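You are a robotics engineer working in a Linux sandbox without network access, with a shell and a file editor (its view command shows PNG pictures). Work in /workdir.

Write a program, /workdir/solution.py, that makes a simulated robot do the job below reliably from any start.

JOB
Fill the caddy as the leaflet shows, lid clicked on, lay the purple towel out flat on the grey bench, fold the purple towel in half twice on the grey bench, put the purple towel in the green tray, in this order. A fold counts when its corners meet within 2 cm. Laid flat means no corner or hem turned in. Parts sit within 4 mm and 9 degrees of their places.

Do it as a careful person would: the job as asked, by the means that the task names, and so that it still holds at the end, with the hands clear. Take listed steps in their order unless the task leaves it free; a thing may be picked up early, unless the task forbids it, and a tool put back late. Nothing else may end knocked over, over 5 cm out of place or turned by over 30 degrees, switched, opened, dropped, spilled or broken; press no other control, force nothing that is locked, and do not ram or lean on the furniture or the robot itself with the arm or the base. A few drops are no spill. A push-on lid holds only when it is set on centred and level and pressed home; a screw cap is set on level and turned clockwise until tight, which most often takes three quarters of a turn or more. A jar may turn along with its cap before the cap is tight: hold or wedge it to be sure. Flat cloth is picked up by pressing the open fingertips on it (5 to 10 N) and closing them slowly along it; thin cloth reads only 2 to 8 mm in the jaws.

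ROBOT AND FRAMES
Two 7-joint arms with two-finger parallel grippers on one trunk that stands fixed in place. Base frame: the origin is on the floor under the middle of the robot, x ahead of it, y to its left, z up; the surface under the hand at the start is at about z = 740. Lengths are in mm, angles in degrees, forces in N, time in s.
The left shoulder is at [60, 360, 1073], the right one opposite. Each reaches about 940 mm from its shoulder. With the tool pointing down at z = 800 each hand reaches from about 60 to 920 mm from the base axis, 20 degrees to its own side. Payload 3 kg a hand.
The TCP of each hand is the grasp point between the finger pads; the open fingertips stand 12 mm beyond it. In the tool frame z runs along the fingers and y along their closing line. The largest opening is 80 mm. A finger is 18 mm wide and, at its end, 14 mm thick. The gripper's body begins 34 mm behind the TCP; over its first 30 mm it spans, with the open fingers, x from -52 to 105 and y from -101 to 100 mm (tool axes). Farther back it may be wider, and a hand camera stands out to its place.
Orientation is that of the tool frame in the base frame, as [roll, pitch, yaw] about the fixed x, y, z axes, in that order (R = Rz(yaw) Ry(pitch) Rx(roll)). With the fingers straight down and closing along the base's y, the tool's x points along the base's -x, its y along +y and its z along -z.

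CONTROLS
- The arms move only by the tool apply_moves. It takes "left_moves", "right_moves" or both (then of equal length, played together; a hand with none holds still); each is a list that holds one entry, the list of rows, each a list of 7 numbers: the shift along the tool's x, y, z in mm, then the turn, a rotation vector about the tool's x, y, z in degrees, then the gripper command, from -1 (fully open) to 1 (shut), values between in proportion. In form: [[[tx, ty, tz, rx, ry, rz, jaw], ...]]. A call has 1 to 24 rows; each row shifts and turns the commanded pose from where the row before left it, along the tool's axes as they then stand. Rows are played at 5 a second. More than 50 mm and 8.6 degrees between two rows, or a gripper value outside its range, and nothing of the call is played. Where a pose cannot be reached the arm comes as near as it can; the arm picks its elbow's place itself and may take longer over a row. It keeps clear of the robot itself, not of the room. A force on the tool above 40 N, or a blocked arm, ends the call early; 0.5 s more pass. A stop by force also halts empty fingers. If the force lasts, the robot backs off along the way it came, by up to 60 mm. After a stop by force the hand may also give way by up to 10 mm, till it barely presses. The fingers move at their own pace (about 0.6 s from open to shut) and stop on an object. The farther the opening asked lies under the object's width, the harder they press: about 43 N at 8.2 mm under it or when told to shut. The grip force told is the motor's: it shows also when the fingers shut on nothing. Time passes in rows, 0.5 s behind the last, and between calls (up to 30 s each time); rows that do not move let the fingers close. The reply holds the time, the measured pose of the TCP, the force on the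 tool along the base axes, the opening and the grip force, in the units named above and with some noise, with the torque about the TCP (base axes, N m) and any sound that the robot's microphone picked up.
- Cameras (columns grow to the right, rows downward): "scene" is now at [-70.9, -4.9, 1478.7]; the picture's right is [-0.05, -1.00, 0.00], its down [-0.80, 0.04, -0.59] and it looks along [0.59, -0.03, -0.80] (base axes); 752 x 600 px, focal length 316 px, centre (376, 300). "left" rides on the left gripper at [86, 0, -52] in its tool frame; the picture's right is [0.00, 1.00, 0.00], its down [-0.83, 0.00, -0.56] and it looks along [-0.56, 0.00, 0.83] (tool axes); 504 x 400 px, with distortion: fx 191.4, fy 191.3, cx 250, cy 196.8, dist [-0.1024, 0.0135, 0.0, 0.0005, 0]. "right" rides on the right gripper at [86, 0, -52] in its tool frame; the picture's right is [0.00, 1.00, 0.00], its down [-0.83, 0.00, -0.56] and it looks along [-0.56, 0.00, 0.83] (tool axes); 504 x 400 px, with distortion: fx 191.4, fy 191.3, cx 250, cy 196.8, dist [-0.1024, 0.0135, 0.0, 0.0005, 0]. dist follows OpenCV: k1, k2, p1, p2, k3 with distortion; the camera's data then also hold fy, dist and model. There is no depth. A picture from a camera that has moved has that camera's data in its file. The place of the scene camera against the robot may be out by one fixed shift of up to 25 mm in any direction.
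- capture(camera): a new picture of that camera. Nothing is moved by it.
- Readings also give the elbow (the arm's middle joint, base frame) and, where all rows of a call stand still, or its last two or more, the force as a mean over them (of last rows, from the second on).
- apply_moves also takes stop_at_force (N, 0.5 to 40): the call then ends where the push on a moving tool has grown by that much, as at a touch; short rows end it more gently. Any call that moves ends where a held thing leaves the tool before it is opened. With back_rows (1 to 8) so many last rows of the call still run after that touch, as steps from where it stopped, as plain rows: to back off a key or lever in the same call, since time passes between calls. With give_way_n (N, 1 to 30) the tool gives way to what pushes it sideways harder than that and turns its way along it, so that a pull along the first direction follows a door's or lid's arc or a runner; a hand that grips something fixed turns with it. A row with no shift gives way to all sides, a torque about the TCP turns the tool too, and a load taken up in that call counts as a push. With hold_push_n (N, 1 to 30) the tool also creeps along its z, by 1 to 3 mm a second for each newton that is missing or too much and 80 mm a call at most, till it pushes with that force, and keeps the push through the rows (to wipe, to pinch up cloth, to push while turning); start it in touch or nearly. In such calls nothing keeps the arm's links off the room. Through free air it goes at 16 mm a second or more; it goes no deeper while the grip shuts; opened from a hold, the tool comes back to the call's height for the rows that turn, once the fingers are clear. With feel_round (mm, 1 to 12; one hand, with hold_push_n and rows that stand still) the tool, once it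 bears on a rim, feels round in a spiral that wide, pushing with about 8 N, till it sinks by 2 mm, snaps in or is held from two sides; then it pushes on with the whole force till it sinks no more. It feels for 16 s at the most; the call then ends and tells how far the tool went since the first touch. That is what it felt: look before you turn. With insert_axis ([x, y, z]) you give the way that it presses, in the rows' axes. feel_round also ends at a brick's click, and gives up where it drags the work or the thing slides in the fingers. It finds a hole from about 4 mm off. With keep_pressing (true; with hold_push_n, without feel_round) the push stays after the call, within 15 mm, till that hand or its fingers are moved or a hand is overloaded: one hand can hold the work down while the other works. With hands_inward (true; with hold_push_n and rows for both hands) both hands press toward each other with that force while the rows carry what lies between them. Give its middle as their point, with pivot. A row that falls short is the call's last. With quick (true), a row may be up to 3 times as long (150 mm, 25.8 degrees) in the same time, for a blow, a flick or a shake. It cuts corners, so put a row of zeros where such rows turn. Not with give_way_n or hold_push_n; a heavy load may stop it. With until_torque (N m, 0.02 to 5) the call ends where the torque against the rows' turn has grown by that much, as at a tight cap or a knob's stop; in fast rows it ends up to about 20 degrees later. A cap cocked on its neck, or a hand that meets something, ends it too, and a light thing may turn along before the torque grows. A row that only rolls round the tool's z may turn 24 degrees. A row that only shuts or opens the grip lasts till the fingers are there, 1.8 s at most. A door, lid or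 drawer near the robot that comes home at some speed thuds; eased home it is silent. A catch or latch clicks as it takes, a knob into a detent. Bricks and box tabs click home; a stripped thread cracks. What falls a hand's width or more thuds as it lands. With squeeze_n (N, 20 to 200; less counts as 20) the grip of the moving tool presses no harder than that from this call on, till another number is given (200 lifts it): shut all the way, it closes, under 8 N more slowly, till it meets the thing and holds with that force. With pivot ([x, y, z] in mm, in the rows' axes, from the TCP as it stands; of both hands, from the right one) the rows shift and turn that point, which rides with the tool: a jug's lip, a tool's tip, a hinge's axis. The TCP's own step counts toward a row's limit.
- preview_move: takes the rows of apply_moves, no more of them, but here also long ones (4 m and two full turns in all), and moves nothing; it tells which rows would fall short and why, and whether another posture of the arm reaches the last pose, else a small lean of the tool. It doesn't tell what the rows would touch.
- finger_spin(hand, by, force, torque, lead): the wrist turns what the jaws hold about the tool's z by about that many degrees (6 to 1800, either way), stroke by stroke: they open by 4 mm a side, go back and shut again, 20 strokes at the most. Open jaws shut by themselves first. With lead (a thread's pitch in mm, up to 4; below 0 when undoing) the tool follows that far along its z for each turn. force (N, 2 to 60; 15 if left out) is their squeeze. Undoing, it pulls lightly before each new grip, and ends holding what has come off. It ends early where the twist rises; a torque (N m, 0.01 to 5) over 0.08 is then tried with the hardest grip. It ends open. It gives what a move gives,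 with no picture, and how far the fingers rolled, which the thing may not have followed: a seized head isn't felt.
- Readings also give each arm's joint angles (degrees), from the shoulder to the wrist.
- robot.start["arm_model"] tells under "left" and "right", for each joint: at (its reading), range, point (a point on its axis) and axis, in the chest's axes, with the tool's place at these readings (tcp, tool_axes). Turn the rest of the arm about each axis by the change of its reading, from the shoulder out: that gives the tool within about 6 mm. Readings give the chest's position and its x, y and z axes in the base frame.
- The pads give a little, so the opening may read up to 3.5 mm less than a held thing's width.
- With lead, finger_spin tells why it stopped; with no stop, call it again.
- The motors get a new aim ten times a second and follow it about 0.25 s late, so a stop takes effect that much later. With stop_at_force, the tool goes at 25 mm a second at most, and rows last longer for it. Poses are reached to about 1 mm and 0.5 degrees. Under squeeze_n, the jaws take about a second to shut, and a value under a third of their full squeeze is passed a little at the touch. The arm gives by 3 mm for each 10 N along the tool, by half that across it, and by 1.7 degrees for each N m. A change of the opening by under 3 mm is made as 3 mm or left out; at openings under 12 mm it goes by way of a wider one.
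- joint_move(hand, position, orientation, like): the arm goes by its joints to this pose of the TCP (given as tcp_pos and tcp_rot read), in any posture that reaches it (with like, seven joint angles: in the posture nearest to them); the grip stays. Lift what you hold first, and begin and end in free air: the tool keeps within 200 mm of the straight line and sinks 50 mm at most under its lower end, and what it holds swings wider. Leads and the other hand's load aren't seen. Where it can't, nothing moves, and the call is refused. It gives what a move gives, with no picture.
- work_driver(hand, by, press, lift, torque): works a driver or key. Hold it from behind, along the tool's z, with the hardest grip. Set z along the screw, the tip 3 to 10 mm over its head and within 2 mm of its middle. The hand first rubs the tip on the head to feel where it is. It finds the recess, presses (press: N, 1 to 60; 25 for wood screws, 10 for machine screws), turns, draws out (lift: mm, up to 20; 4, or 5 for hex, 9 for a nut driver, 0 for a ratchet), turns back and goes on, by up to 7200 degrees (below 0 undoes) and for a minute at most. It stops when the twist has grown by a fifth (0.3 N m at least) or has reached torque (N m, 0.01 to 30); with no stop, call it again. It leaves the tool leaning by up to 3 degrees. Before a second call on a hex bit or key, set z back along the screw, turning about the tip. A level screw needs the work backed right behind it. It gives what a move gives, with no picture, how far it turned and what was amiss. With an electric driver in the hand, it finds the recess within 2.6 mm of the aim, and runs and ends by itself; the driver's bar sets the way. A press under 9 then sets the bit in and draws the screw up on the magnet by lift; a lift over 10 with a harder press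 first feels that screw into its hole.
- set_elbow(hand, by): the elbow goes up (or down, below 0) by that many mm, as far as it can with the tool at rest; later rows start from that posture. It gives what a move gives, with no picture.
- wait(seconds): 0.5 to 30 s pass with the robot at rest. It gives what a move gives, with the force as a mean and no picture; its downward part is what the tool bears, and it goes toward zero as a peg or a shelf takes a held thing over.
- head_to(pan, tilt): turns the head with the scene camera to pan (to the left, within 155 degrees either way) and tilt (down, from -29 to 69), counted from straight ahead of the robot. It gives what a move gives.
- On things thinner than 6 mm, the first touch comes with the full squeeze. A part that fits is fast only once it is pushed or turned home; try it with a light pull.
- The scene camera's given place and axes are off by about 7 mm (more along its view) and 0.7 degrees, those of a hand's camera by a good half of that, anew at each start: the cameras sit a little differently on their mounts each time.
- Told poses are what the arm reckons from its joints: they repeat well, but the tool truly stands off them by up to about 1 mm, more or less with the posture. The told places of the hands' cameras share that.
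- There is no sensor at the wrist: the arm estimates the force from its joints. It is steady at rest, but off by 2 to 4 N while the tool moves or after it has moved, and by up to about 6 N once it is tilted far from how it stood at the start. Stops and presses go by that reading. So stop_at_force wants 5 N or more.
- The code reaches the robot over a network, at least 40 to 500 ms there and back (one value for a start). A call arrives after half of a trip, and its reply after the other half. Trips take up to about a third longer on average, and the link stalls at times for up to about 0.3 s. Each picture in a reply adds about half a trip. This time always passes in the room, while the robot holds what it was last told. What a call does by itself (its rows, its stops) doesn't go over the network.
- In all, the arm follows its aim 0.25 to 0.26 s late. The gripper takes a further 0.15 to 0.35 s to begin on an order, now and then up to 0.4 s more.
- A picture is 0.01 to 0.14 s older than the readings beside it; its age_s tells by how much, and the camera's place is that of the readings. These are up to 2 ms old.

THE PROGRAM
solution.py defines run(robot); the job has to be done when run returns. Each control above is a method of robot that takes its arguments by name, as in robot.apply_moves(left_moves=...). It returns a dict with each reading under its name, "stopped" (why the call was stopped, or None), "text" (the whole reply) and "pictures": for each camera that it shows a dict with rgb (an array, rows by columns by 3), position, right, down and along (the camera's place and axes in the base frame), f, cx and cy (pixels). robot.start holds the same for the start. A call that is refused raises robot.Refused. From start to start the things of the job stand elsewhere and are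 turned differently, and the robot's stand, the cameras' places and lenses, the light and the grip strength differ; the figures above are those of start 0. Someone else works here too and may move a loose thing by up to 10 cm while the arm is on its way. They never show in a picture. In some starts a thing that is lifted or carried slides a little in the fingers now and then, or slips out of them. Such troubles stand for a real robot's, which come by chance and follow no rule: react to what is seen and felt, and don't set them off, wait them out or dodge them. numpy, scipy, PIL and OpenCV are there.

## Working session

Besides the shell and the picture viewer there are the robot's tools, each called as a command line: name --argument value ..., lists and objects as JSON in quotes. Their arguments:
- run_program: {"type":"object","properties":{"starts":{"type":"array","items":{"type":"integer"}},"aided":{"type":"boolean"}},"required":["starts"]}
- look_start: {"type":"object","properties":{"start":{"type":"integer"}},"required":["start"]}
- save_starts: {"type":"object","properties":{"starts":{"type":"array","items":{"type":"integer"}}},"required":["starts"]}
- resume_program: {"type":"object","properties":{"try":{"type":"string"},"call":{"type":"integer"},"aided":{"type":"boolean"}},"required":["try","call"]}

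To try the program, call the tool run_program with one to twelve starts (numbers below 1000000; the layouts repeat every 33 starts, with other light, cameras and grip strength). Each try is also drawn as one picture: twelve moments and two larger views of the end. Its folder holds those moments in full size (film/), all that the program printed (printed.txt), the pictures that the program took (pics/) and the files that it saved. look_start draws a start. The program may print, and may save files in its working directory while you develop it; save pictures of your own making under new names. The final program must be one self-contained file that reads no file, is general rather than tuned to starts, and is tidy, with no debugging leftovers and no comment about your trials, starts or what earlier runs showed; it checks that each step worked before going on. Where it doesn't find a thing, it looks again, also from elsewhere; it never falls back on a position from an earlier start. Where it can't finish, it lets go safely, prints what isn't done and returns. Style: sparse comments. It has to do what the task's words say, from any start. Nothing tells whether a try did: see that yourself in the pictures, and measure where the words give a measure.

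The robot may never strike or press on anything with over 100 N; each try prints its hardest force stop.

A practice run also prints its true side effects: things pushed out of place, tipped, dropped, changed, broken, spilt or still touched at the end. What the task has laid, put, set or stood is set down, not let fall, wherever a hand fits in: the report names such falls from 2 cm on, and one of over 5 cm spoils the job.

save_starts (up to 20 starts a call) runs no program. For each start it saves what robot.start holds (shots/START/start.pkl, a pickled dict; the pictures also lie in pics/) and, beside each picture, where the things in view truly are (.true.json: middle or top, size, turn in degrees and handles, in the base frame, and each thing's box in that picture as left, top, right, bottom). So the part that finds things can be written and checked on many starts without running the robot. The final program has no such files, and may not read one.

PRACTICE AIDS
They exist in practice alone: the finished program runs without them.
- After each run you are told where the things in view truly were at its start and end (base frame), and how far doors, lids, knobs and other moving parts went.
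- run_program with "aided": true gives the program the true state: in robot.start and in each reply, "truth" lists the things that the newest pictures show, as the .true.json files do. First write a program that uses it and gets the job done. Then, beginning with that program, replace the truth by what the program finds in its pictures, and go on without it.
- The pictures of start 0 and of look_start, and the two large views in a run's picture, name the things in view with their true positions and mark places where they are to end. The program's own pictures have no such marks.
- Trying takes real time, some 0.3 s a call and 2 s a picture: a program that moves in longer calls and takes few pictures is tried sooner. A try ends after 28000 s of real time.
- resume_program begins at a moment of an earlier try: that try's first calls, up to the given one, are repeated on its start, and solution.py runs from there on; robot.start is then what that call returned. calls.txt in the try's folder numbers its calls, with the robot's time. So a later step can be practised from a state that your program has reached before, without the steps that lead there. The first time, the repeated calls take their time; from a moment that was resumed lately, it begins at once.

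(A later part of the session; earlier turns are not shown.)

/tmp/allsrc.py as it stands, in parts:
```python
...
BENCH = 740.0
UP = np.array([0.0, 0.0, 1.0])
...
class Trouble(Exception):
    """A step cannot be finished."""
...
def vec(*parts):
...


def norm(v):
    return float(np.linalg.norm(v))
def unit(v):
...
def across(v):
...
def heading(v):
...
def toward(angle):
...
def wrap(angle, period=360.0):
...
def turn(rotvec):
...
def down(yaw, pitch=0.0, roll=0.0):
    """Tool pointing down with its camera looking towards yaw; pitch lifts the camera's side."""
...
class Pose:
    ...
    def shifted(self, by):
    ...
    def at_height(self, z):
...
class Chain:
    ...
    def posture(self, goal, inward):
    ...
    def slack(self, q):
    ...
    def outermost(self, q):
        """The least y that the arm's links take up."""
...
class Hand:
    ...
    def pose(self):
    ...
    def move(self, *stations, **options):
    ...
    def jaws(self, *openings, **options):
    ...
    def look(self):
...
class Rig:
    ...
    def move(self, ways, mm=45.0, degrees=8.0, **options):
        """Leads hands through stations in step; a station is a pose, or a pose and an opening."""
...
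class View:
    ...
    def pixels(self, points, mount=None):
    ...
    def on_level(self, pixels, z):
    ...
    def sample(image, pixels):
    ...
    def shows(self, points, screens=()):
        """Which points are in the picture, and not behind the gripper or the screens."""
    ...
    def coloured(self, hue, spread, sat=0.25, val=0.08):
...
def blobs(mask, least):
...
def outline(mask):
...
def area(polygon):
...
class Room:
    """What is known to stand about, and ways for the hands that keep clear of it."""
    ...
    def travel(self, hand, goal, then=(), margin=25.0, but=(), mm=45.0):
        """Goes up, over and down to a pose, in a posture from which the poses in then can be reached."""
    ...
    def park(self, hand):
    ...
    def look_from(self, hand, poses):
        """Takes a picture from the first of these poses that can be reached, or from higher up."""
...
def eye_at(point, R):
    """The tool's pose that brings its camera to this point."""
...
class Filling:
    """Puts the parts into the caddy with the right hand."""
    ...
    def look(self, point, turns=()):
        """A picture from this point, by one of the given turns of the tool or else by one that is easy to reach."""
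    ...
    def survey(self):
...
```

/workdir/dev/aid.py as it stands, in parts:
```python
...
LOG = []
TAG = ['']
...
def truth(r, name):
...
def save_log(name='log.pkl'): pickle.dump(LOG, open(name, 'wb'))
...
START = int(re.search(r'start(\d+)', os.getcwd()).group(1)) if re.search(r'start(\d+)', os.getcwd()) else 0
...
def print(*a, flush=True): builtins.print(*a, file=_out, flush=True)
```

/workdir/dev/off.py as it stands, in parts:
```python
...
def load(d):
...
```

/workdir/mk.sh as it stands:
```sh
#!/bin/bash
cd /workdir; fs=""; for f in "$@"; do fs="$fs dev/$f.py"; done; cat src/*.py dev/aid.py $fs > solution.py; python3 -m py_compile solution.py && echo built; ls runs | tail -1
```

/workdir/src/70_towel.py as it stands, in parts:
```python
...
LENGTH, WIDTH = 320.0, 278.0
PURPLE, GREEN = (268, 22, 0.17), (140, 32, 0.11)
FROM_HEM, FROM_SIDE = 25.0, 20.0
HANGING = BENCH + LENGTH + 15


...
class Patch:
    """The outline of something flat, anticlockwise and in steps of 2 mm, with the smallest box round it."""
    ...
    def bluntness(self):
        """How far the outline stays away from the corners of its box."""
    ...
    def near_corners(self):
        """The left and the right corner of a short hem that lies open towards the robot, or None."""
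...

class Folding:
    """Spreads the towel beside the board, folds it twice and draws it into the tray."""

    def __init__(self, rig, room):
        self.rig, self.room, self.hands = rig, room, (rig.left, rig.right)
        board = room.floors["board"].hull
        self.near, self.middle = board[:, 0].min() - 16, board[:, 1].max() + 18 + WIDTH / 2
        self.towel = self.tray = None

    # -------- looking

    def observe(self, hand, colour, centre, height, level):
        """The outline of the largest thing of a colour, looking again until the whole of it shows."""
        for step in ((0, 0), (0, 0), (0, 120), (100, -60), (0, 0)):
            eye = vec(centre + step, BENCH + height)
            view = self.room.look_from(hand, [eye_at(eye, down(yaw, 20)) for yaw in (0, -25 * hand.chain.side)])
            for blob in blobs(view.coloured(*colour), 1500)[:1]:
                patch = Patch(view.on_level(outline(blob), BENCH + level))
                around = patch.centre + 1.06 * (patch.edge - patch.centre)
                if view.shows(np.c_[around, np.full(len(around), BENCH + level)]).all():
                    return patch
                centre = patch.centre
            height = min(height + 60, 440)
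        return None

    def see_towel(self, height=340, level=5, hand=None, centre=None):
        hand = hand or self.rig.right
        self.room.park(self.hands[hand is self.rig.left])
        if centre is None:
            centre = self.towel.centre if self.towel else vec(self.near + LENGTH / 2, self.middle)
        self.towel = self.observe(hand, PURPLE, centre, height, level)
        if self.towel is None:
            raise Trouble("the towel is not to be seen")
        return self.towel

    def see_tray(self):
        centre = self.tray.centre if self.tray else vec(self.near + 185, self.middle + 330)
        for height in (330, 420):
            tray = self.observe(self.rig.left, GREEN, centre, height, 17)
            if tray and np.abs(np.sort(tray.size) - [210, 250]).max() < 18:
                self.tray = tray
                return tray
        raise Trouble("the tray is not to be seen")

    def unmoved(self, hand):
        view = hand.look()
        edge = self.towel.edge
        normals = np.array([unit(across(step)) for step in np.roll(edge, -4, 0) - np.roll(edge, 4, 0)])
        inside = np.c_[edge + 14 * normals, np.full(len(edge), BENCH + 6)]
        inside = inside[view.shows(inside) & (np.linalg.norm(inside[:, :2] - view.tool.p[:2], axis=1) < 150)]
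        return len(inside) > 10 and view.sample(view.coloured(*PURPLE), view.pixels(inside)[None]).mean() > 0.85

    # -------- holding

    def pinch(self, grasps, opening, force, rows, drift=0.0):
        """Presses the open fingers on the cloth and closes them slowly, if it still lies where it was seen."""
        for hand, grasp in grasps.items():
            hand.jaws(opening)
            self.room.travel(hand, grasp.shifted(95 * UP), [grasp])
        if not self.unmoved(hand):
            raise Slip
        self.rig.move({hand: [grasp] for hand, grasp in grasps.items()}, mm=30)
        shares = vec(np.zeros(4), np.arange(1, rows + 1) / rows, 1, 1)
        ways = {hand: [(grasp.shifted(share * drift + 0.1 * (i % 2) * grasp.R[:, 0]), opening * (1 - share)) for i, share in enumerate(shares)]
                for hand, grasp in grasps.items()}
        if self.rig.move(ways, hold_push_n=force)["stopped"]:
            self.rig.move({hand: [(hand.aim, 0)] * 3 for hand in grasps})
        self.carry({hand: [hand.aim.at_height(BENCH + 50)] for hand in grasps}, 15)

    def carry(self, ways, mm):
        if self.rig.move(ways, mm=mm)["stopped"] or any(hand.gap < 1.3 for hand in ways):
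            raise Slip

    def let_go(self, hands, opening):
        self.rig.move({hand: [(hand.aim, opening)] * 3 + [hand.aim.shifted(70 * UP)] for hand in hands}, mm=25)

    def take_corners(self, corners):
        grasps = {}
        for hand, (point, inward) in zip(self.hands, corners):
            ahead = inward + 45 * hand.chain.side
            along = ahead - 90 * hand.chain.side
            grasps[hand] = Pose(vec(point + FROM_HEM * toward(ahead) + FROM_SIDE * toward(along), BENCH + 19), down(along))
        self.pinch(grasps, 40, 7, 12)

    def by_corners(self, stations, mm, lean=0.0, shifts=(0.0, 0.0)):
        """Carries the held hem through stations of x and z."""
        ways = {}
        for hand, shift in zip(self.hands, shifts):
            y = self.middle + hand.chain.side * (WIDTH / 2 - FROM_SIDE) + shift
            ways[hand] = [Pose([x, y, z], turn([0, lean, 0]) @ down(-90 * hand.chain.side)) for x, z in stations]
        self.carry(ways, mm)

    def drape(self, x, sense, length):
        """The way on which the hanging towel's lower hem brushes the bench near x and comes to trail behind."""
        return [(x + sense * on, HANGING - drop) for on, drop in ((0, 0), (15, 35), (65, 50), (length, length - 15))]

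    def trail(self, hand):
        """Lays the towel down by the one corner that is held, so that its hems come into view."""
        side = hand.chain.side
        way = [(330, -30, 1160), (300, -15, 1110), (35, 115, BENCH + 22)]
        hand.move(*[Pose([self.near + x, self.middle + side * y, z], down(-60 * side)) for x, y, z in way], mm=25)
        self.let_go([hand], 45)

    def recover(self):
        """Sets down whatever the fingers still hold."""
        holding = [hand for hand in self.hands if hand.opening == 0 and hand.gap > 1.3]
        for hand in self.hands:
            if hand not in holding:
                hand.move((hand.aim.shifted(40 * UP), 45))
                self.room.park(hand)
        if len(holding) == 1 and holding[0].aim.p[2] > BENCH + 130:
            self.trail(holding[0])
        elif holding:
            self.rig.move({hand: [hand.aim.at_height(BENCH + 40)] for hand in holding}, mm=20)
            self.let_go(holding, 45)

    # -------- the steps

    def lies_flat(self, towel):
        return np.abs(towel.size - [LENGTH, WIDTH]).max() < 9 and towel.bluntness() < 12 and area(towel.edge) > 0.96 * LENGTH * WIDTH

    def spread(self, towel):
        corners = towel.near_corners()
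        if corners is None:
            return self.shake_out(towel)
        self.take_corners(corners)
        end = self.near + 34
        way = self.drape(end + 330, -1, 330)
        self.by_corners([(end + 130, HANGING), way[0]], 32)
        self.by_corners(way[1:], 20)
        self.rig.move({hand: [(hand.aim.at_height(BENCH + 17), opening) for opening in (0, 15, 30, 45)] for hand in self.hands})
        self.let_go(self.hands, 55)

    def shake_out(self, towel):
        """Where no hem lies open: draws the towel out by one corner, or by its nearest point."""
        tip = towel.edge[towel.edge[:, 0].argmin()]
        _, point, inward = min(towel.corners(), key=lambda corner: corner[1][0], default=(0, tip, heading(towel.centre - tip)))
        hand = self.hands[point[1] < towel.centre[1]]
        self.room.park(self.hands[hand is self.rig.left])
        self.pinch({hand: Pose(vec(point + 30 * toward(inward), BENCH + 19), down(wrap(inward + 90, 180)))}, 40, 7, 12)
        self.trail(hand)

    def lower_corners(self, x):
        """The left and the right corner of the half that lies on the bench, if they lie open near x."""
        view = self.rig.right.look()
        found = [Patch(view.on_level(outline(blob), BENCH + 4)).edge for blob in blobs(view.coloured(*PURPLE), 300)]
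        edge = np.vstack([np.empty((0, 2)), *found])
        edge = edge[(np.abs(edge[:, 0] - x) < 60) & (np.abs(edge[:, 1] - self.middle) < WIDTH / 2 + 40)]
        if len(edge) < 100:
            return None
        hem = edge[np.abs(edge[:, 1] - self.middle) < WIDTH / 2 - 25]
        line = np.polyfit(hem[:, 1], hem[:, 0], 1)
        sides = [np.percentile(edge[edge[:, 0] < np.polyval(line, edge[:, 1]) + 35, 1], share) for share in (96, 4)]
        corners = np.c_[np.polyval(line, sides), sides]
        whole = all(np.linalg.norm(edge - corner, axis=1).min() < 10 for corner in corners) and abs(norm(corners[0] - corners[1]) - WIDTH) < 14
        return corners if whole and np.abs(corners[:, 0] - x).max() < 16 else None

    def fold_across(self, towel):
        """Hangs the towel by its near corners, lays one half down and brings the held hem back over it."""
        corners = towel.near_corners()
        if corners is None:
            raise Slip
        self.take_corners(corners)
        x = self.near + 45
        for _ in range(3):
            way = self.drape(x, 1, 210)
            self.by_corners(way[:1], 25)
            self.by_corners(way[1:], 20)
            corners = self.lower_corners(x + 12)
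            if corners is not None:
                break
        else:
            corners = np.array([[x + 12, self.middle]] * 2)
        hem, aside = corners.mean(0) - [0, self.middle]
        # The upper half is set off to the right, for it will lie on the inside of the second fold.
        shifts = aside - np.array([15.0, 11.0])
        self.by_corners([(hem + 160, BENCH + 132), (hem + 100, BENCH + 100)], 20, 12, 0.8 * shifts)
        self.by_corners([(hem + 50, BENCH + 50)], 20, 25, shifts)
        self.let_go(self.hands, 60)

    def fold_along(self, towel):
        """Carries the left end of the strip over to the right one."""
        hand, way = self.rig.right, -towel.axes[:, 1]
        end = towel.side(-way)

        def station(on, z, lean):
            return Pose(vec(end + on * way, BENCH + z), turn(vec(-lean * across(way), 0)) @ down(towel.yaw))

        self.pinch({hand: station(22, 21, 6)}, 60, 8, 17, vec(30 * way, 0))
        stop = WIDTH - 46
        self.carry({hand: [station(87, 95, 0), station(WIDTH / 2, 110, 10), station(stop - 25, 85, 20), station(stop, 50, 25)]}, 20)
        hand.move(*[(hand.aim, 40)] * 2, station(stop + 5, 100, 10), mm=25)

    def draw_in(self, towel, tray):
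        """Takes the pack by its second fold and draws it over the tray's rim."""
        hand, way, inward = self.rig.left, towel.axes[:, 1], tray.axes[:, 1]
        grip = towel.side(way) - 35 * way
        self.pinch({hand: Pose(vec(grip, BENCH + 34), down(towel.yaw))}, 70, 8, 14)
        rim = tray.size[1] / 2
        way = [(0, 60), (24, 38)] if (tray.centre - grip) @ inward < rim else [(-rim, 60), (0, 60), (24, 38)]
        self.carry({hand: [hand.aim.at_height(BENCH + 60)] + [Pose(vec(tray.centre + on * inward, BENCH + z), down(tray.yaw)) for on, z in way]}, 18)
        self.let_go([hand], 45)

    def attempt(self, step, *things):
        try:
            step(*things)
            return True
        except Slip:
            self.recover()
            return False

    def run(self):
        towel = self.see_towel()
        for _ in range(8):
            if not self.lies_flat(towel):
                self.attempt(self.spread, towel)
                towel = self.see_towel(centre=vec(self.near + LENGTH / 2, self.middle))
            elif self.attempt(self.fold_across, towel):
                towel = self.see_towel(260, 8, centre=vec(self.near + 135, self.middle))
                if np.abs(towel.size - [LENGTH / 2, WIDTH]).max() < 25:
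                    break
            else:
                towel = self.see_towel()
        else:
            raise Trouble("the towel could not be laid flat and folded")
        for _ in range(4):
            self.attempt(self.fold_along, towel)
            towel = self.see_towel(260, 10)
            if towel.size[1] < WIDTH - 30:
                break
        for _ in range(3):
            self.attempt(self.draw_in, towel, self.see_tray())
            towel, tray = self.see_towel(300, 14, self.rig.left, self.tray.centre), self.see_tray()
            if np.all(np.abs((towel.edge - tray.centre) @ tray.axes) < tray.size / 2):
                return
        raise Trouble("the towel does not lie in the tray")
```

```bash
cd /workdir/dev; cat > q2.py <<'E'
from off import *
st=pickle.load(open('/workdir/shots/0/start.pkl','rb'))
rig=Rig(types.SimpleNamespace(start=st)); room=Room(rig)
for edge in (-133,-233,-283):
    room.wall=edge-120-290; mid=edge+14+139
    for x,z,lean in ((305,759,0),(320,759,0),(335,759,0),(320,780,20),(310,1075,0),(345,1075,0),(380,1075,0),(650,1075,0)):
        out=[]
        for h in (rig.left,rig.right):
            s=h.chain.side; p=Pose([x,mid+s*119,z],turn([0,lean,0])@down(-90*s))
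            q=h.chain.posture(p,0)
            if q is None: out.append('None'); continue
            out.append('%s slack %.0f'%(q.round().astype(int),h.chain.slack(q))+(' wall %.0f'%(h.chain.outermost(q)-room.wall) if s<0 else ''))
        print(edge,x,z,lean,*out)
E
python3 q2.py; grep -E '^#(1[4-9]|[2-7][0-9]) ' ../runs/035_start3/out.txt | sed -E 's/gap [0-9.]+ gf [0-9]+//g; s/f\[[^]]*\]//g; s/real.*//' | cut -c1-170 | awk 'NR<=34'
```

```text
-133 305 759 0 [ 42  17   0 165   0  -2 -48] slack 9 [ 47  18   0 160   0   2 -43] slack 14 wall 201
-133 320 759 0 [ 40  17   0 163   0   0 -50] slack 11 [ 45  19   0 158   0   3 -45] slack 16 wall 197
-133 335 759 0 [ 39  18   0 161   0   1 -51] slack 13 [ 44  19   0 157   0   4 -46] slack 17 wall 194
-133 320 780 20 [ 42  14  -4 154  26  31 -76] slack 20 [ 47  16  -4 149  28  33 -73] slack 25 wall 187
-133 310 1075 0 [ 41 -39   0 154   0  65 -49] slack 20 [ 46 -34   0 150   0  63 -44] slack 24 wall -6
-133 345 1075 0 [ 38 -34   0 151   0  63 -52] slack 23 [ 42 -29   0 147   0  62 -48] slack 27 wall 14
-133 380 1075 0 [ 35 -28   0 146   0  62 -55] slack 28 [ 39 -24   0 143   0  61 -51] slack 31 wall 33
-133 650 1075 0 [ 20  14   0  99   0  66 -69] slack 75 [ 24  17   0  95   0  68 -66] slack 79 wall 123
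-233 305 759 0 [ 53  21   0 152   0   6 -37] slack 22 [ 33  15   0 171   0  -6 -57] slack 3 wall 249
-233 320 759 0 [ 51  22   0 151   0   7 -39] slack 23 [ 32  16   0 169   0  -4 -58] slack 5 wall 246
-233 335 759 0 [ 49  22   0 149   0   8 -41] slack 25 [ 30  16   0 167   0  -3 -60] slack 7 wall 243
-233 320 780 20 [ 53  20  -4 142  29  35 -68] slack 32 [ 34  11  -3 159  22  29 -81] slack 15 wall 232
-233 310 1075 0 [ 52 -25   0 144   0  61 -38] slack 30 [ 33 -48   0 159   0  68 -57] slack 15 wall 63
-233 345 1075 0 [ 48 -21   0 140   0  61 -42] slack 34 [ 29 -41   0 155   0  66 -61] slack 19 wall 87
-233 380 1075 0 [ 45 -16   0 136   0  60 -45] slack 38 [ 27 -34   0 151   0  63 -63] slack 23 wall 106
-233 650 1075 0 [ 29  22   0  88   0  70 -61] slack 77 [ 15  11   0 104   0  65 -75] slack 70 wall 187
-283 305 759 0 [ 57  24   0 145   0  11 -33] slack 29 None
-283 320 759 0 [ 55  25   0 144   0  12 -35] slack 30 [ 23  15   0 172   0  -7 -67] slack 2 wall 267
-283 335 759 0 [ 53  25   0 142   0  12 -37] slack 32 [ 22  15   0 170   0  -5 -68] slack 4 wall 264
-283 320 780 20 [ 57  24  -5 135  30  38 -64] slack 39 [ 25   9  -2 163  17  28 -84] slack 11 wall 255
-283 310 1075 0 [ 56 -17   0 137   0  60 -34] slack 37 [ 24 -53   0 162   0  71 -66] slack 12 wall 121
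-283 345 1075 0 [ 52 -14   0 133   0  60 -38] slack 41 [ 21 -46   0 158   0  67 -69] slack 16 wall 142
-283 380 1075 0 [ 49 -10   0 129   0  61 -41] slack 45 [ 19 -38   0 154   0  65 -71] slack 20 wall 159
-283 650 1075 0 [ 32  27   0  80   0  73 -58] slack 72 [ 11   9   0 107   0  65 -79] slack 67 wall 223
#14 see_towel apply  t=25.9  | l p[430.0, 340.1, 1040.4]   q[19, -31, -16, 153, -10, 58, 11] e411 
#15 see_towel apply  t=28.6  | r p[491.1, -74.5, 1001.4]   q[9, 10, 22, 116, 7, 73, 28] e-309 
#17 spread apply  t=30.4  | l p[430.0, 340.2, 1040.4]   q[19, -31, -16, 153, -10, 58, 11] e411 
#18 spread apply  t=34.2  | l p[347.3, 21.6, 854.0]   q[53, 7, -3, 148, 1, 24, -51] e266 
#19 spread apply  t=35.6  | r p[491.2, -74.8, 1001.3]   q[9, 10, 22, 116, 7, 73, 28] e-309 
#20 spread apply  t=40.2  | r p[394.8, -180.6, 854.4]   q[7, -1, 21, 160, 1, 21, -102] e-321 
#22 spread apply  t=42.3  | l p[348.1, 21.9, 759.1]   q[53, 24, -2, 145, 5, 11, -54] e199 | r p[393.6, -181.0, 758.8]   q[17, 20, 6, 156, -25, 5, -83] e-299 
#23 spread apply {'hold_push_n': 7} t=47.3  | l p[347.8, 21.4, 756.2]   q[53, 25, -2, 145, 5, 10, -54] e197 | r p[394.8, -180.3, 756.5]   q[16, 21, 6, 155, -25, 4, -83] e
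#24 spread apply  t=48.6  | l p[347.3, 22.6, 788.8]   q[53, 18, -3, 147, 4, 14, -54] e219 | r p[394.6, -181.0, 789.5]   q[8, 14, 15, 158, -19, 10, -88] e-317 
#25 spread apply  t=52.8  | l p[631.5, 43.6, 1076.2]   q[42, 19, -15, 93, 5, 69, -64] e257 | r p[632.3, -191.8, 1076.2]   q[-3, 9, 20, 107, -3, 65, -72] e-338 
#26 spread apply  t=58.4  | l p[304.8, 43.4, 762.0]   q[56, 20, -2, 153, 8, 6, -44] e206 | r p[305.4, -191.3, 762.5]   q[34, 15, -10, 168, -38, -4, -28] e-279 
#27 spread apply  t=60.8  | l p[303.8, 45.7, 757.2]   q[56, 21, -2, 153, 8, 6, -44] e204 | r p[304.2, -193.9, 758.4]   q[36, 16, -11, 168, -37, -5, -28] e-276 
#28 spread apply  t=63.8  | l p[303.5, 46.0, 826.6]   q[59, 7, -6, 156, 3, 17, -40] e263 | r p[303.5, -193.4, 827.5]   q[0, -7, 41, 174, 21, 12, -69] e-306 
#29 see_towel apply  t=67.4  | l p[430.5, 341.2, 1040.4]   q[24, -31, -20, 152, -12, 58, 13] e424 
#30 see_towel apply  t=69.0  | r p[303.3, -193.1, 950.6]   q[9, -40, 32, 171, 27, 48, -75] e-340 
#31 see_towel joint  t=72.3  | r p[492.0, -74.5, 1001.8]   q[38, 9, -8, 115, 12, 74, 24] e-289 
#32 see_towel apply  t=73.3  | r p[491.8, -74.1, 1002.0]   q[38, 9, -8, 115, 12, 73, 24] e-289 
#34 spread apply  t=75.1  | l p[430.5, 340.8, 1040.5]   q[24, -31, -20, 152, -12, 58, 13] e424 
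#35 spread apply  t=78.3  | l p[306.4, 39.9, 854.4]   q[58, 2, -6, 156, 0, 22, -24] e285 
#36 spread apply  t=79.6  | r p[491.8, -73.8, 1001.9]   q[38, 9, -8, 115, 11, 74, 25] e-289 
#37 spread apply  t=83.2  | r p[328.7, -192.8, 854.3]   q[39, -10, -9, 171, -5, 19, -58] e-354 
#39 spread apply  t=85.2  | l p[307.0, 40.6, 759.2]   q[57, 21, -3, 152, 9, 7, -31] e202 | r p[328.1, -192.3, 759.2]   q[34, 16, 3, 166, 18, -3, -74] e-263 
#40 spread apply {'hold_push_n': 7} t=92.6  | l p[307.7, 39.3, 756.0]   q[57, 22, -3, 152, 9, 6, -31] e198 | r p[329.1, -192.5, 756.8]   q[32, 17, 4, 166, 17, -4, -74] e-
#41 spread apply  t=94.1  | l p[307.4, 40.0, 789.1]   q[59, 15, -5, 154, 7, 11, -29] e225 | r p[328.9, -192.5, 790.5]   q[42, 8, -6, 169, 14, 4, -71] e-284 
#42 spread apply  t=98.3  | l p[632.5, 45.0, 1075.1]   q[46, 19, -20, 93, 7, 69, -65] e252 | r p[633.6, -192.5, 1075.9]   q[39, 9, -24, 107, 4, 65, -77] e-307 
#43 spread apply  t=103.9  | l p[304.1, 45.4, 761.3]   q[59, 20, -4, 153, 13, 6, -47] e202 | r p[304.6, -192.5, 762.1]   q[34, 15, 7, 170, 25, -5, -74] e-262 
#44 spread apply  t=119.8  | l p[303.3, 46.0, 757.7]   q[59, 21, -4, 153, 13, 6, -47] e200 | r p[304.2, -193.2, 758.6]   q[33, 16, 8, 169, 25, -6, -74] e-260 
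#45 spread apply  t=122.4  | l p[302.9, 46.1, 826.6]   q[65, 7, -11, 157, 5, 17, -41] e260 | r p[303.7, -193.7, 828.1]   q[65, -6, -37, 174, -20, 12, -43] e-354 
#46 see_towel apply  t=126.0  | l p[429.8, 340.8, 1041.1]   q[28, -32, -24, 152, -14, 58, 15] e438 
#47 see_towel apply  t=127.7  | r p[304.1, -193.1, 952.3]   q[59, -40, -31, 171, -27, 48, -37] e-511 
#48 see_towel joint  t=130.2  | r p[492.3, -74.0, 1000.9]   q[38, 9, -8, 115, 12, 74, 25] e-288 
#49 see_towel apply  t=131.1  | r p[492.0, -73.8, 1001.3]   q[38, 9, -8, 115, 12, 74, 25] e-288 
#51 spread apply  t=132.9  | l p[429.7, 341.1, 1041.1]   q[28, -32, -24, 152, -14, 58, 15] e438 
#52 spread apply  t=136.3  | l p[302.5, 47.4, 855.2]   q[68, 1, -15, 157, 0, 22, -33] e290 
```

```bash
cd /workdir; cp src/70_towel.py dev/70_towel_v1.txt; python3 - <<'E'
s=open('src/70_towel.py').read()
head=s[:s.index('class Folding:')]
body='''class Folding:
    """Spreads the towel beside the board, folds it twice and draws it into the tray."""

    V = dict(lay=(42, 45, 20), lay_sweep=0, land=(55, 50, 25), shifts=(11, 8), sweep1=1, stop=50, sweep2=1, lean2=25, out=8, inset=35, press=7)

    def __init__(self, rig, room):
        self.rig, self.room, self.hands = rig, room, (rig.left, rig.right)
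        board = room.floors["board"].hull
        self.near, self.board_edge = board[:, 0].min() + 5, board[:, 1].max()
        self.middle = self.board_edge + 18 + WIDTH / 2
        self.towel = self.tray = None

    def choose_lane(self):
        """Between the board and the tray, and not too near the right shoulder."""
        spare = self.see_tray().edge[:, 1].min() - self.board_edge - WIDTH
        wish = max(18, self.rig.right.chain.shoulder[1] + 150 - self.board_edge)
        self.middle = self.board_edge + max(6, min(wish, spare - 20, spare / 2)) + WIDTH / 2

    # -------- looking

    def observe(self, hand, colour, centre, height, level):
        """The outline of the largest thing of a colour, looking again until the whole of it shows."""
        self.room.park(self.hands[hand is self.rig.left])
        for step in ((0, 0), (0, 0), (0, 120), (100, -60), (0, 0)):
            eye = vec(centre + step, BENCH + height)
            view = self.room.look_from(hand, [eye_at(eye, down(yaw, 20)) for yaw in (0, -25 * hand.chain.side)])
            for blob in blobs(view.coloured(*colour), 1500)[:1]:
                patch = Patch(view.on_level(outline(blob), BENCH + level))
                around = patch.centre + 1.06 * (patch.edge - patch.centre)
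                if view.shows(np.c_[around, np.full(len(around), BENCH + level)]).all():
                    return patch
                centre = patch.centre
            height = min(height + 60, 440)
        return None

    def see_towel(self, centre, height=340, level=5, hand=None):
        self.towel = self.observe(hand or self.rig.right, PURPLE, centre, height, level)
        if self.towel is None:
            raise Trouble("the towel is not to be seen")
        return self.towel

    def see_tray(self):
        centre = self.tray.centre if self.tray else vec(self.near + 165, self.middle + 330)
        for height in (330, 420):
            tray = self.observe(self.rig.left, GREEN, centre, height, 17)
            if tray and np.abs(np.sort(tray.size) - [210, 250]).max() < 18:
                self.tray = tray
                return tray
        raise Trouble("the tray is not to be seen")

    def unmoved(self, hand):
        view = hand.look()
        edge = self.towel.edge
        normals = np.array([unit(across(step)) for step in np.roll(edge, -4, 0) - np.roll(edge, 4, 0)])
        inside = np.c_[edge + 14 * normals, np.full(len(edge), BENCH + 6)]
        inside = inside[view.shows(inside) & (np.linalg.norm(inside[:, :2] - view.tool.p[:2], axis=1) < 150)]
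        return len(inside) > 10 and view.sample(view.coloured(*PURPLE), view.pixels(inside)[None]).mean() > 0.85

    # -------- holding

    @staticmethod
    def above(hand, pose, height):
        """A pose that much higher, and far enough from the shoulder for the elbow's range."""
        away = pose.p[:2] - hand.chain.shoulder[:2]
        return pose.shifted(vec(unit(away) * max(0, 340 - norm(away)), height))

    def pinch(self, grasps, opening, force, rows, drift=0.0):
        """Presses the open fingers on the cloth and closes them slowly, if it still lies where it was seen."""
        for hand in self.hands:
            if hand not in grasps:
                self.room.park(hand)
        for hand, grasp in reversed(grasps.items()):
            hand.jaws(opening)
            self.room.travel(hand, self.above(hand, grasp, 95), [grasp.shifted(20 * UP), grasp])
        if not self.unmoved(self.hands[self.rig.right in grasps]):
            raise Slip
        self.rig.move({hand: [grasp.shifted(20 * UP), grasp] for hand, grasp in grasps.items()}, mm=25)
        shares = vec(np.zeros(4), np.arange(1, rows + 1) / rows, 1, 1)
        ways = {hand: [(grasp.shifted(share * drift + 0.1 * (i % 2) * grasp.R[:, 0]), opening * (1 - share)) for i, share in enumerate(shares)]
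                for hand, grasp in grasps.items()}
        if self.rig.move(ways, hold_push_n=force)["stopped"]:
            self.rig.move({hand: [(hand.aim, 0)] * 3 for hand in grasps})
        self.carry({hand: [hand.aim.at_height(BENCH + 45)] for hand in grasps}, 15)

    def carry(self, ways, mm):
        if self.rig.move(ways, mm=mm)["stopped"] or any(hand.gap < 1.3 for hand in ways):
            raise Slip

    def let_go(self, hands, opening):
        self.rig.move({hand: [(hand.aim, opening)] * 3 + [self.above(hand, hand.aim, 70)] for hand in hands}, mm=25)

    def take_corners(self, corners):
        grasps = {}
        for hand, (point, inward) in zip(self.hands, corners):
            ahead = inward + 45 * hand.chain.side
            along = ahead - 90 * hand.chain.side
            grasps[hand] = Pose(vec(point + FROM_HEM * toward(ahead) + FROM_SIDE * toward(along), BENCH + 19), down(along))
        self.pinch(grasps, 40, self.V["press"], 12)

    def abreast(self, stations, shifts=(0.0, 0.0)):
        """Ways for both hands along the towel's sides; a station is an x, a height and a lean."""
        ways = {}
        for hand, shift in zip(self.hands, shifts):
            y = self.middle + hand.chain.side * (WIDTH / 2 - FROM_SIDE + 2) + shift
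            ways[hand] = [Pose([x, y, BENCH + z], turn([0, lean, 0]) @ down(-90 * hand.chain.side)) for x, z, lean in stations]
        return ways

    @staticmethod
    def drape(x, sense, length, lean=0):
        """The way on which the hanging towel's lower hem brushes the bench near x and comes to trail behind."""
        return [(x + sense * on, LENGTH + 15 - drop, lean * (on > 65)) for on, drop in ((0, 0), (15, 35), (65, 50), (length, length - 15))]

    def drop_hem(self, x, shifts, sweep):
        """Opens the fingers in the air, and strokes the hem down towards x."""
        self.rig.move({hand: [(hand.aim, 60)] * 3 for hand in self.hands})
        if sweep:
            self.rig.move(self.abreast([(x + 35, sweep + 8, 12), (x - 15, sweep, 5)], shifts), mm=15)
        self.rig.move({hand: [self.above(hand, hand.aim, 70)] for hand in self.hands}, mm=25)

    def trail(self, hand):
        """Lays the towel down by the one corner that is held, so that its hems come into view."""
        side = hand.chain.side
        way = [(330, -30, 1160), (300, -15, 1110), (35, 115, BENCH + 22)]
        hand.move(*[Pose([self.near + x, self.middle + side * y, z], down(-60 * side)) for x, y, z in way], mm=25)
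        self.let_go([hand], 45)

    def recover(self):
        """Sets down whatever the fingers still hold."""
        holding = [hand for hand in self.hands if hand.opening == 0 and hand.gap > 1.3]
        for hand in self.hands:
            if hand not in holding:
                hand.move((hand.aim.shifted(40 * UP), 45))
                self.room.park(hand)
        if len(holding) == 1 and holding[0].aim.p[2] > BENCH + 130:
            self.trail(holding[0])
        elif holding:
            self.rig.move({hand: [hand.aim.at_height(BENCH + 40)] for hand in holding}, mm=20)
            self.let_go(holding, 45)

    # -------- the steps

    def lies_flat(self, towel):
        return np.abs(towel.size - [LENGTH + 5, WIDTH + 4]).max() < 12 and towel.bluntness() < 18 and area(towel.edge) > 0.96 * LENGTH * WIDTH

    def spread(self, towel):
        corners = towel.near_corners()
        if corners is None:
            return self.shake_out(towel)
        self.take_corners(corners)
        on, height, lean = self.V["lay"]
        end = self.near + on
        way = self.drape(end + 315, -1, 315)[:3] + [(end, height, lean)]
        self.carry(self.abreast([(end + 130, LENGTH + 15, 0), way[0]]), 32)
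        self.carry(self.abreast(way[1:]), 20)
        self.drop_hem(self.near, (0, 0), self.V["lay_sweep"])

    def shake_out(self, towel):
        """Where no hem lies open: draws the towel out by one corner, or by its nearest point."""
        tip = towel.edge[towel.edge[:, 0].argmin()]
        _, point, inward = min(towel.corners(), key=lambda corner: corner[1][0], default=(0, tip, heading(towel.centre - tip)))
        hand = self.hands[point[1] < towel.centre[1]]
        self.pinch({hand: Pose(vec(point + 30 * toward(inward), BENCH + 19), down(wrap(inward + 90, 180)))}, 40, 7, 12)
        self.trail(hand)

    def lower_corners(self, x):
        """The left and the right corner of the half that lies on the bench, if they lie open near x."""
        view = self.rig.right.look()
        found = [Patch(view.on_level(outline(blob), BENCH + 6)).edge for blob in blobs(view.coloured(*PURPLE), 300)]
        edge = np.vstack([np.empty((0, 2)), *found])
        edge = edge[(np.abs(edge[:, 0] - x) < 60) & (np.abs(edge[:, 1] - self.middle) < WIDTH / 2 + 40)]
        if len(edge) < 100:
            return None
        hem = edge[np.abs(edge[:, 1] - self.middle) < WIDTH / 2 - 25]
        line = np.polyfit(hem[:, 1], hem[:, 0], 1)
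        sides = [np.percentile(edge[edge[:, 0] < np.polyval(line, edge[:, 1]) + 35, 1], share) for share in (96, 4)]
        corners = np.c_[np.polyval(line, sides), sides]
        whole = all(np.linalg.norm(edge - corner, axis=1).min() < 10 for corner in corners) and abs(norm(corners[0] - corners[1]) - WIDTH) < 14
        return corners if whole and np.abs(corners[:, 0] - x).max() < 16 else None

    def fold_across(self, towel):
        """Hangs the towel by its near corners, lays one half down and brings the held hem back over it."""
        corners = towel.near_corners()
        if corners is None:
            raise Slip
        self.take_corners(corners)
        x = self.near + 68
        self.carry(self.abreast([(x + 15, 120, 0)]), 25)
        for _ in range(3):
            way = self.drape(x, 1, 210)
            self.carry(self.abreast(way[:1]), 25)
            self.carry(self.abreast(way[1:]), 20)
            corners = self.lower_corners(x + 12)
            if corners is not None:
                break
        else:
            corners = np.array([[x + 12, self.middle]] * 2)
        hem, aside = corners.mean(0) - [0, self.middle]
        # The upper half is set off to the right, for it will lie on the inside of the second fold.
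        shifts = aside - np.array(self.V["shifts"])
        on, height, lean = self.V["land"]
        self.carry(self.abreast([(hem + 160, 132, 5), (hem + 100, 100, 12), (hem + on, height, lean)], shifts), 20)
        self.drop_hem(hem, shifts, self.V["sweep1"])

    def fold_along(self, towel):
        """Carries the left end of the strip over to the right one."""
        hand, way = self.rig.right, -towel.axes[:, 1]
        end = towel.side(-way)

        def station(on, z, lean, yaw=0):
            return Pose(vec(end + on * way, BENCH + z), turn(vec(-lean * across(way), 0)) @ down(towel.yaw + yaw))

        self.pinch({hand: station(33 - self.V["out"], 21, 6)}, 60, 8, 17, vec(30 * way, 0))
        stop, lean = WIDTH + 3 - self.V["stop"], self.V["lean2"]
        self.carry({hand: [station(90, 95, 0), station(WIDTH / 2, 110, 0.4 * lean), station(stop - 25, 85, 0.8 * lean), station(stop, 50, lean)]}, 20)
        hand.move(*[(hand.aim, 40)] * 3)
        if self.V["sweep2"]:
            hand.move(station(stop + 5, self.V["sweep2"], 10), station(stop + 70, self.V["sweep2"], 10), mm=15)
        hand.move(hand.aim.shifted(60 * UP), mm=25)

    def draw_in(self, towel, tray):
        """Takes the pack by its second fold and draws it over the tray's rim."""
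        hand, way, inward = self.rig.left, towel.axes[:, 1], tray.axes[:, 1]
        grip = towel.side(way) - self.V["inset"] * way
        self.pinch({hand: Pose(vec(grip, BENCH + 34), down(towel.yaw))}, 70, 8, 14)
        rim = tray.size[1] / 2
        way = [(0, 60), (24, 38)] if (tray.centre - grip) @ inward < rim else [(-rim, 60), (0, 60), (24, 38)]
        self.carry({hand: [hand.aim.at_height(BENCH + 60)] + [Pose(vec(tray.centre + on * inward, BENCH + z), down(tray.yaw)) for on, z in way]}, 18)
        self.let_go([hand], 45)

    def attempt(self, step, *things):
        try:
            step(*things)
            return True
        except Slip:
            self.recover()
            return False

    def run(self):
        self.choose_lane()
        lane, half = vec(self.near + LENGTH / 2, self.middle), vec(self.near + 160, self.middle)
        towel = self.see_towel(lane)
        for _ in range(5):
            if not self.lies_flat(towel):
                self.attempt(self.spread, towel)
                towel = self.see_towel(lane)
            elif self.attempt(self.fold_across, towel):
                towel = self.see_towel(half, 260, 8)
                if np.abs(towel.size - [LENGTH / 2, WIDTH]).max() < 35:
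                    break
            else:
                towel = self.see_towel(lane)
        else:
            raise Trouble("the towel could not be laid flat and folded")
        for _ in range(4):
            self.attempt(self.fold_along, towel)
            towel = self.see_towel(towel.centre - [0, 60], 260, 10)
            if towel.size[1] < WIDTH - 30:
                break
        for _ in range(3):
            self.attempt(self.draw_in, towel, self.see_tray())
            towel = self.see_towel(self.tray.centre, 300, 14, self.rig.left)
            if np.all(np.abs((towel.edge - self.tray.centre) @ self.tray.axes) < self.tray.size / 2):
                return
        raise Trouble("the towel does not lie in the tray")
'''
head=head.replace('FROM_HEM, FROM_SIDE = 25.0, 20.0\nHANGING = BENCH + LENGTH + 15\n','FROM_HEM, FROM_SIDE = 27.0, 22.0\n')
open('src/70_towel.py','w').write(head+body)
E
cat > dev/th.py <<'E'
def tt(r=None):
    t = truth(r or LOG[-1][2], 'purple towel')
    return (np.array(t['own_corners']), t['lies_open'], t['top_z']) if t else (None, 0, 0)
def thook(name, after=None):
    f = getattr(Folding, name)
    def g(self, *a, **k):
        old = TAG[0]; TAG[0] = (old + ' ' + name).strip()
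        try:
            r = f(self, *a, **k)
            if after: after(self, r, *a)
            return r
        except (Slip, Trouble) as e:
            print('>> FAIL', TAG[0], repr(e), [h.gap for h in self.hands]); raise
        finally: TAG[0] = old
    setattr(Folding, name, g)
def ii(a): return str(np.round(a).astype(int).tolist()).replace(' ', '')
def _see(self, r, *a):
    c, lo, top = tt(); s = '%s y%.0f b%.0f a%.2f' % (ii(r.size), r.yaw, r.bluntness(), area(r.edge) / LENGTH / WIDTH)
    if c is not None:
        d = (c[:, :2] - c[1, :2]) @ r.axes
        if lo < 0.35: s += ' | PACK B%s C%s D%s z%s spread %.0f' % (ii(d[2]), ii(d[3]), ii(d[0]), ii(c[[1, 2, 3, 0], 2] - 740), max(norm(p - q) for p in d for q in d))
        elif r.size[0] < 200: s += ' | STRIP right %s left %s z%s' % (ii(d[2]), ii(d[3] - d[0]), ii(c[2:, 2] - 740))
        elif lo > 0.6: s += ' | FLAT %s near %.0f' % (ii(c - [self.near, self.middle, 740]), self.near)
    print('>> SEE #%d' % self.rig.n, s, lo, top - 740)
thook('see_towel', _see)
def _low(s, r, x):
    c = tt()[0]
    print('>> LOWER #%d' % s.rig.n, None if r is None else ii(r - [x, s.middle]), '' if c is None or r is None else 'err ' + ii(r - c[:2, :2]))
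thook('lower_corners', _low)
def _tray(s, r):
    t = truth(LOG[-1][2], 'green tray'); print('TRAY', r.size, t and (r.centre - t['centre'][:2], round(wrap(r.yaw - t['yaw'], 90), 1)))
thook('see_tray', _tray)
thook('unmoved', lambda s, r, h: r or print('>> MOVED'))
thook('pinch', lambda s, r, g, *a: print('GAPS', TAG[0], [h.gap for h in g]))
for n in ('spread', 'shake_out', 'fold_across', 'fold_along', 'draw_in', 'recover'): thook(n)
_c2 = Rig.call
WALL = [None]
def _live(self, control, **kw):
    r = _c2(self, control, **kw)
    if control != 'capture' and TAG[0]:
        c = tt(r)[0]
        if c is not None: print('     live', ii(c), tt(r)[2])
        if WALL[0]:
            m = self.right.chain.outermost(self.right.joints) - WALL[0].wall
            if m < 12: print('>> WALL #%d' % self.n, round(m))
    return r
Rig.call = _live
E
cat > dev/h1.py <<'E'
VARS = {
 1: dict(),
 2: dict(sweep1=0, sweep2=0),
 5: dict(lay_sweep=24, sweep1=30, sweep2=40),
 10: dict(lay_sweep=24, sweep1=30, sweep2=46),
 13: dict(lay=(38, 35, 10), sweep1=34, sweep2=40),
 17: dict(lay=(42, 45, 30), sweep1=0, sweep2=0),
 19: dict(lay_sweep=24, sweep1=30, sweep2=40, lean2=0),
 20: dict(sweep1=30, sweep2=40),
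 22: dict(sweep1=0, sweep2=40),
 24: dict(lay=(38, 35, 20), land=(52, 40, 25), sweep1=0, sweep2=0),
 31: dict(sweep1=30, sweep2=0),
 32: dict(sweep1=30, sweep2=43),
}
def run(robot):
    rig = Rig(robot); room = Room(rig); F = Filling(rig, room)
    Folding.V.update(dict(sweep1=30, sweep2=40)); Folding.V.update(VARS[START % 33]); print('>> VAR', VARS[START % 33])
    try:
        room.park(rig.left)
        F.survey(); WALL[0] = room
        Folding(rig, room).run()
    except Trouble as e: print('>> TROUBLE', e)
    finally:
        save_log()
E
./mk.sh th h1
```

```text
built
035_start6
```

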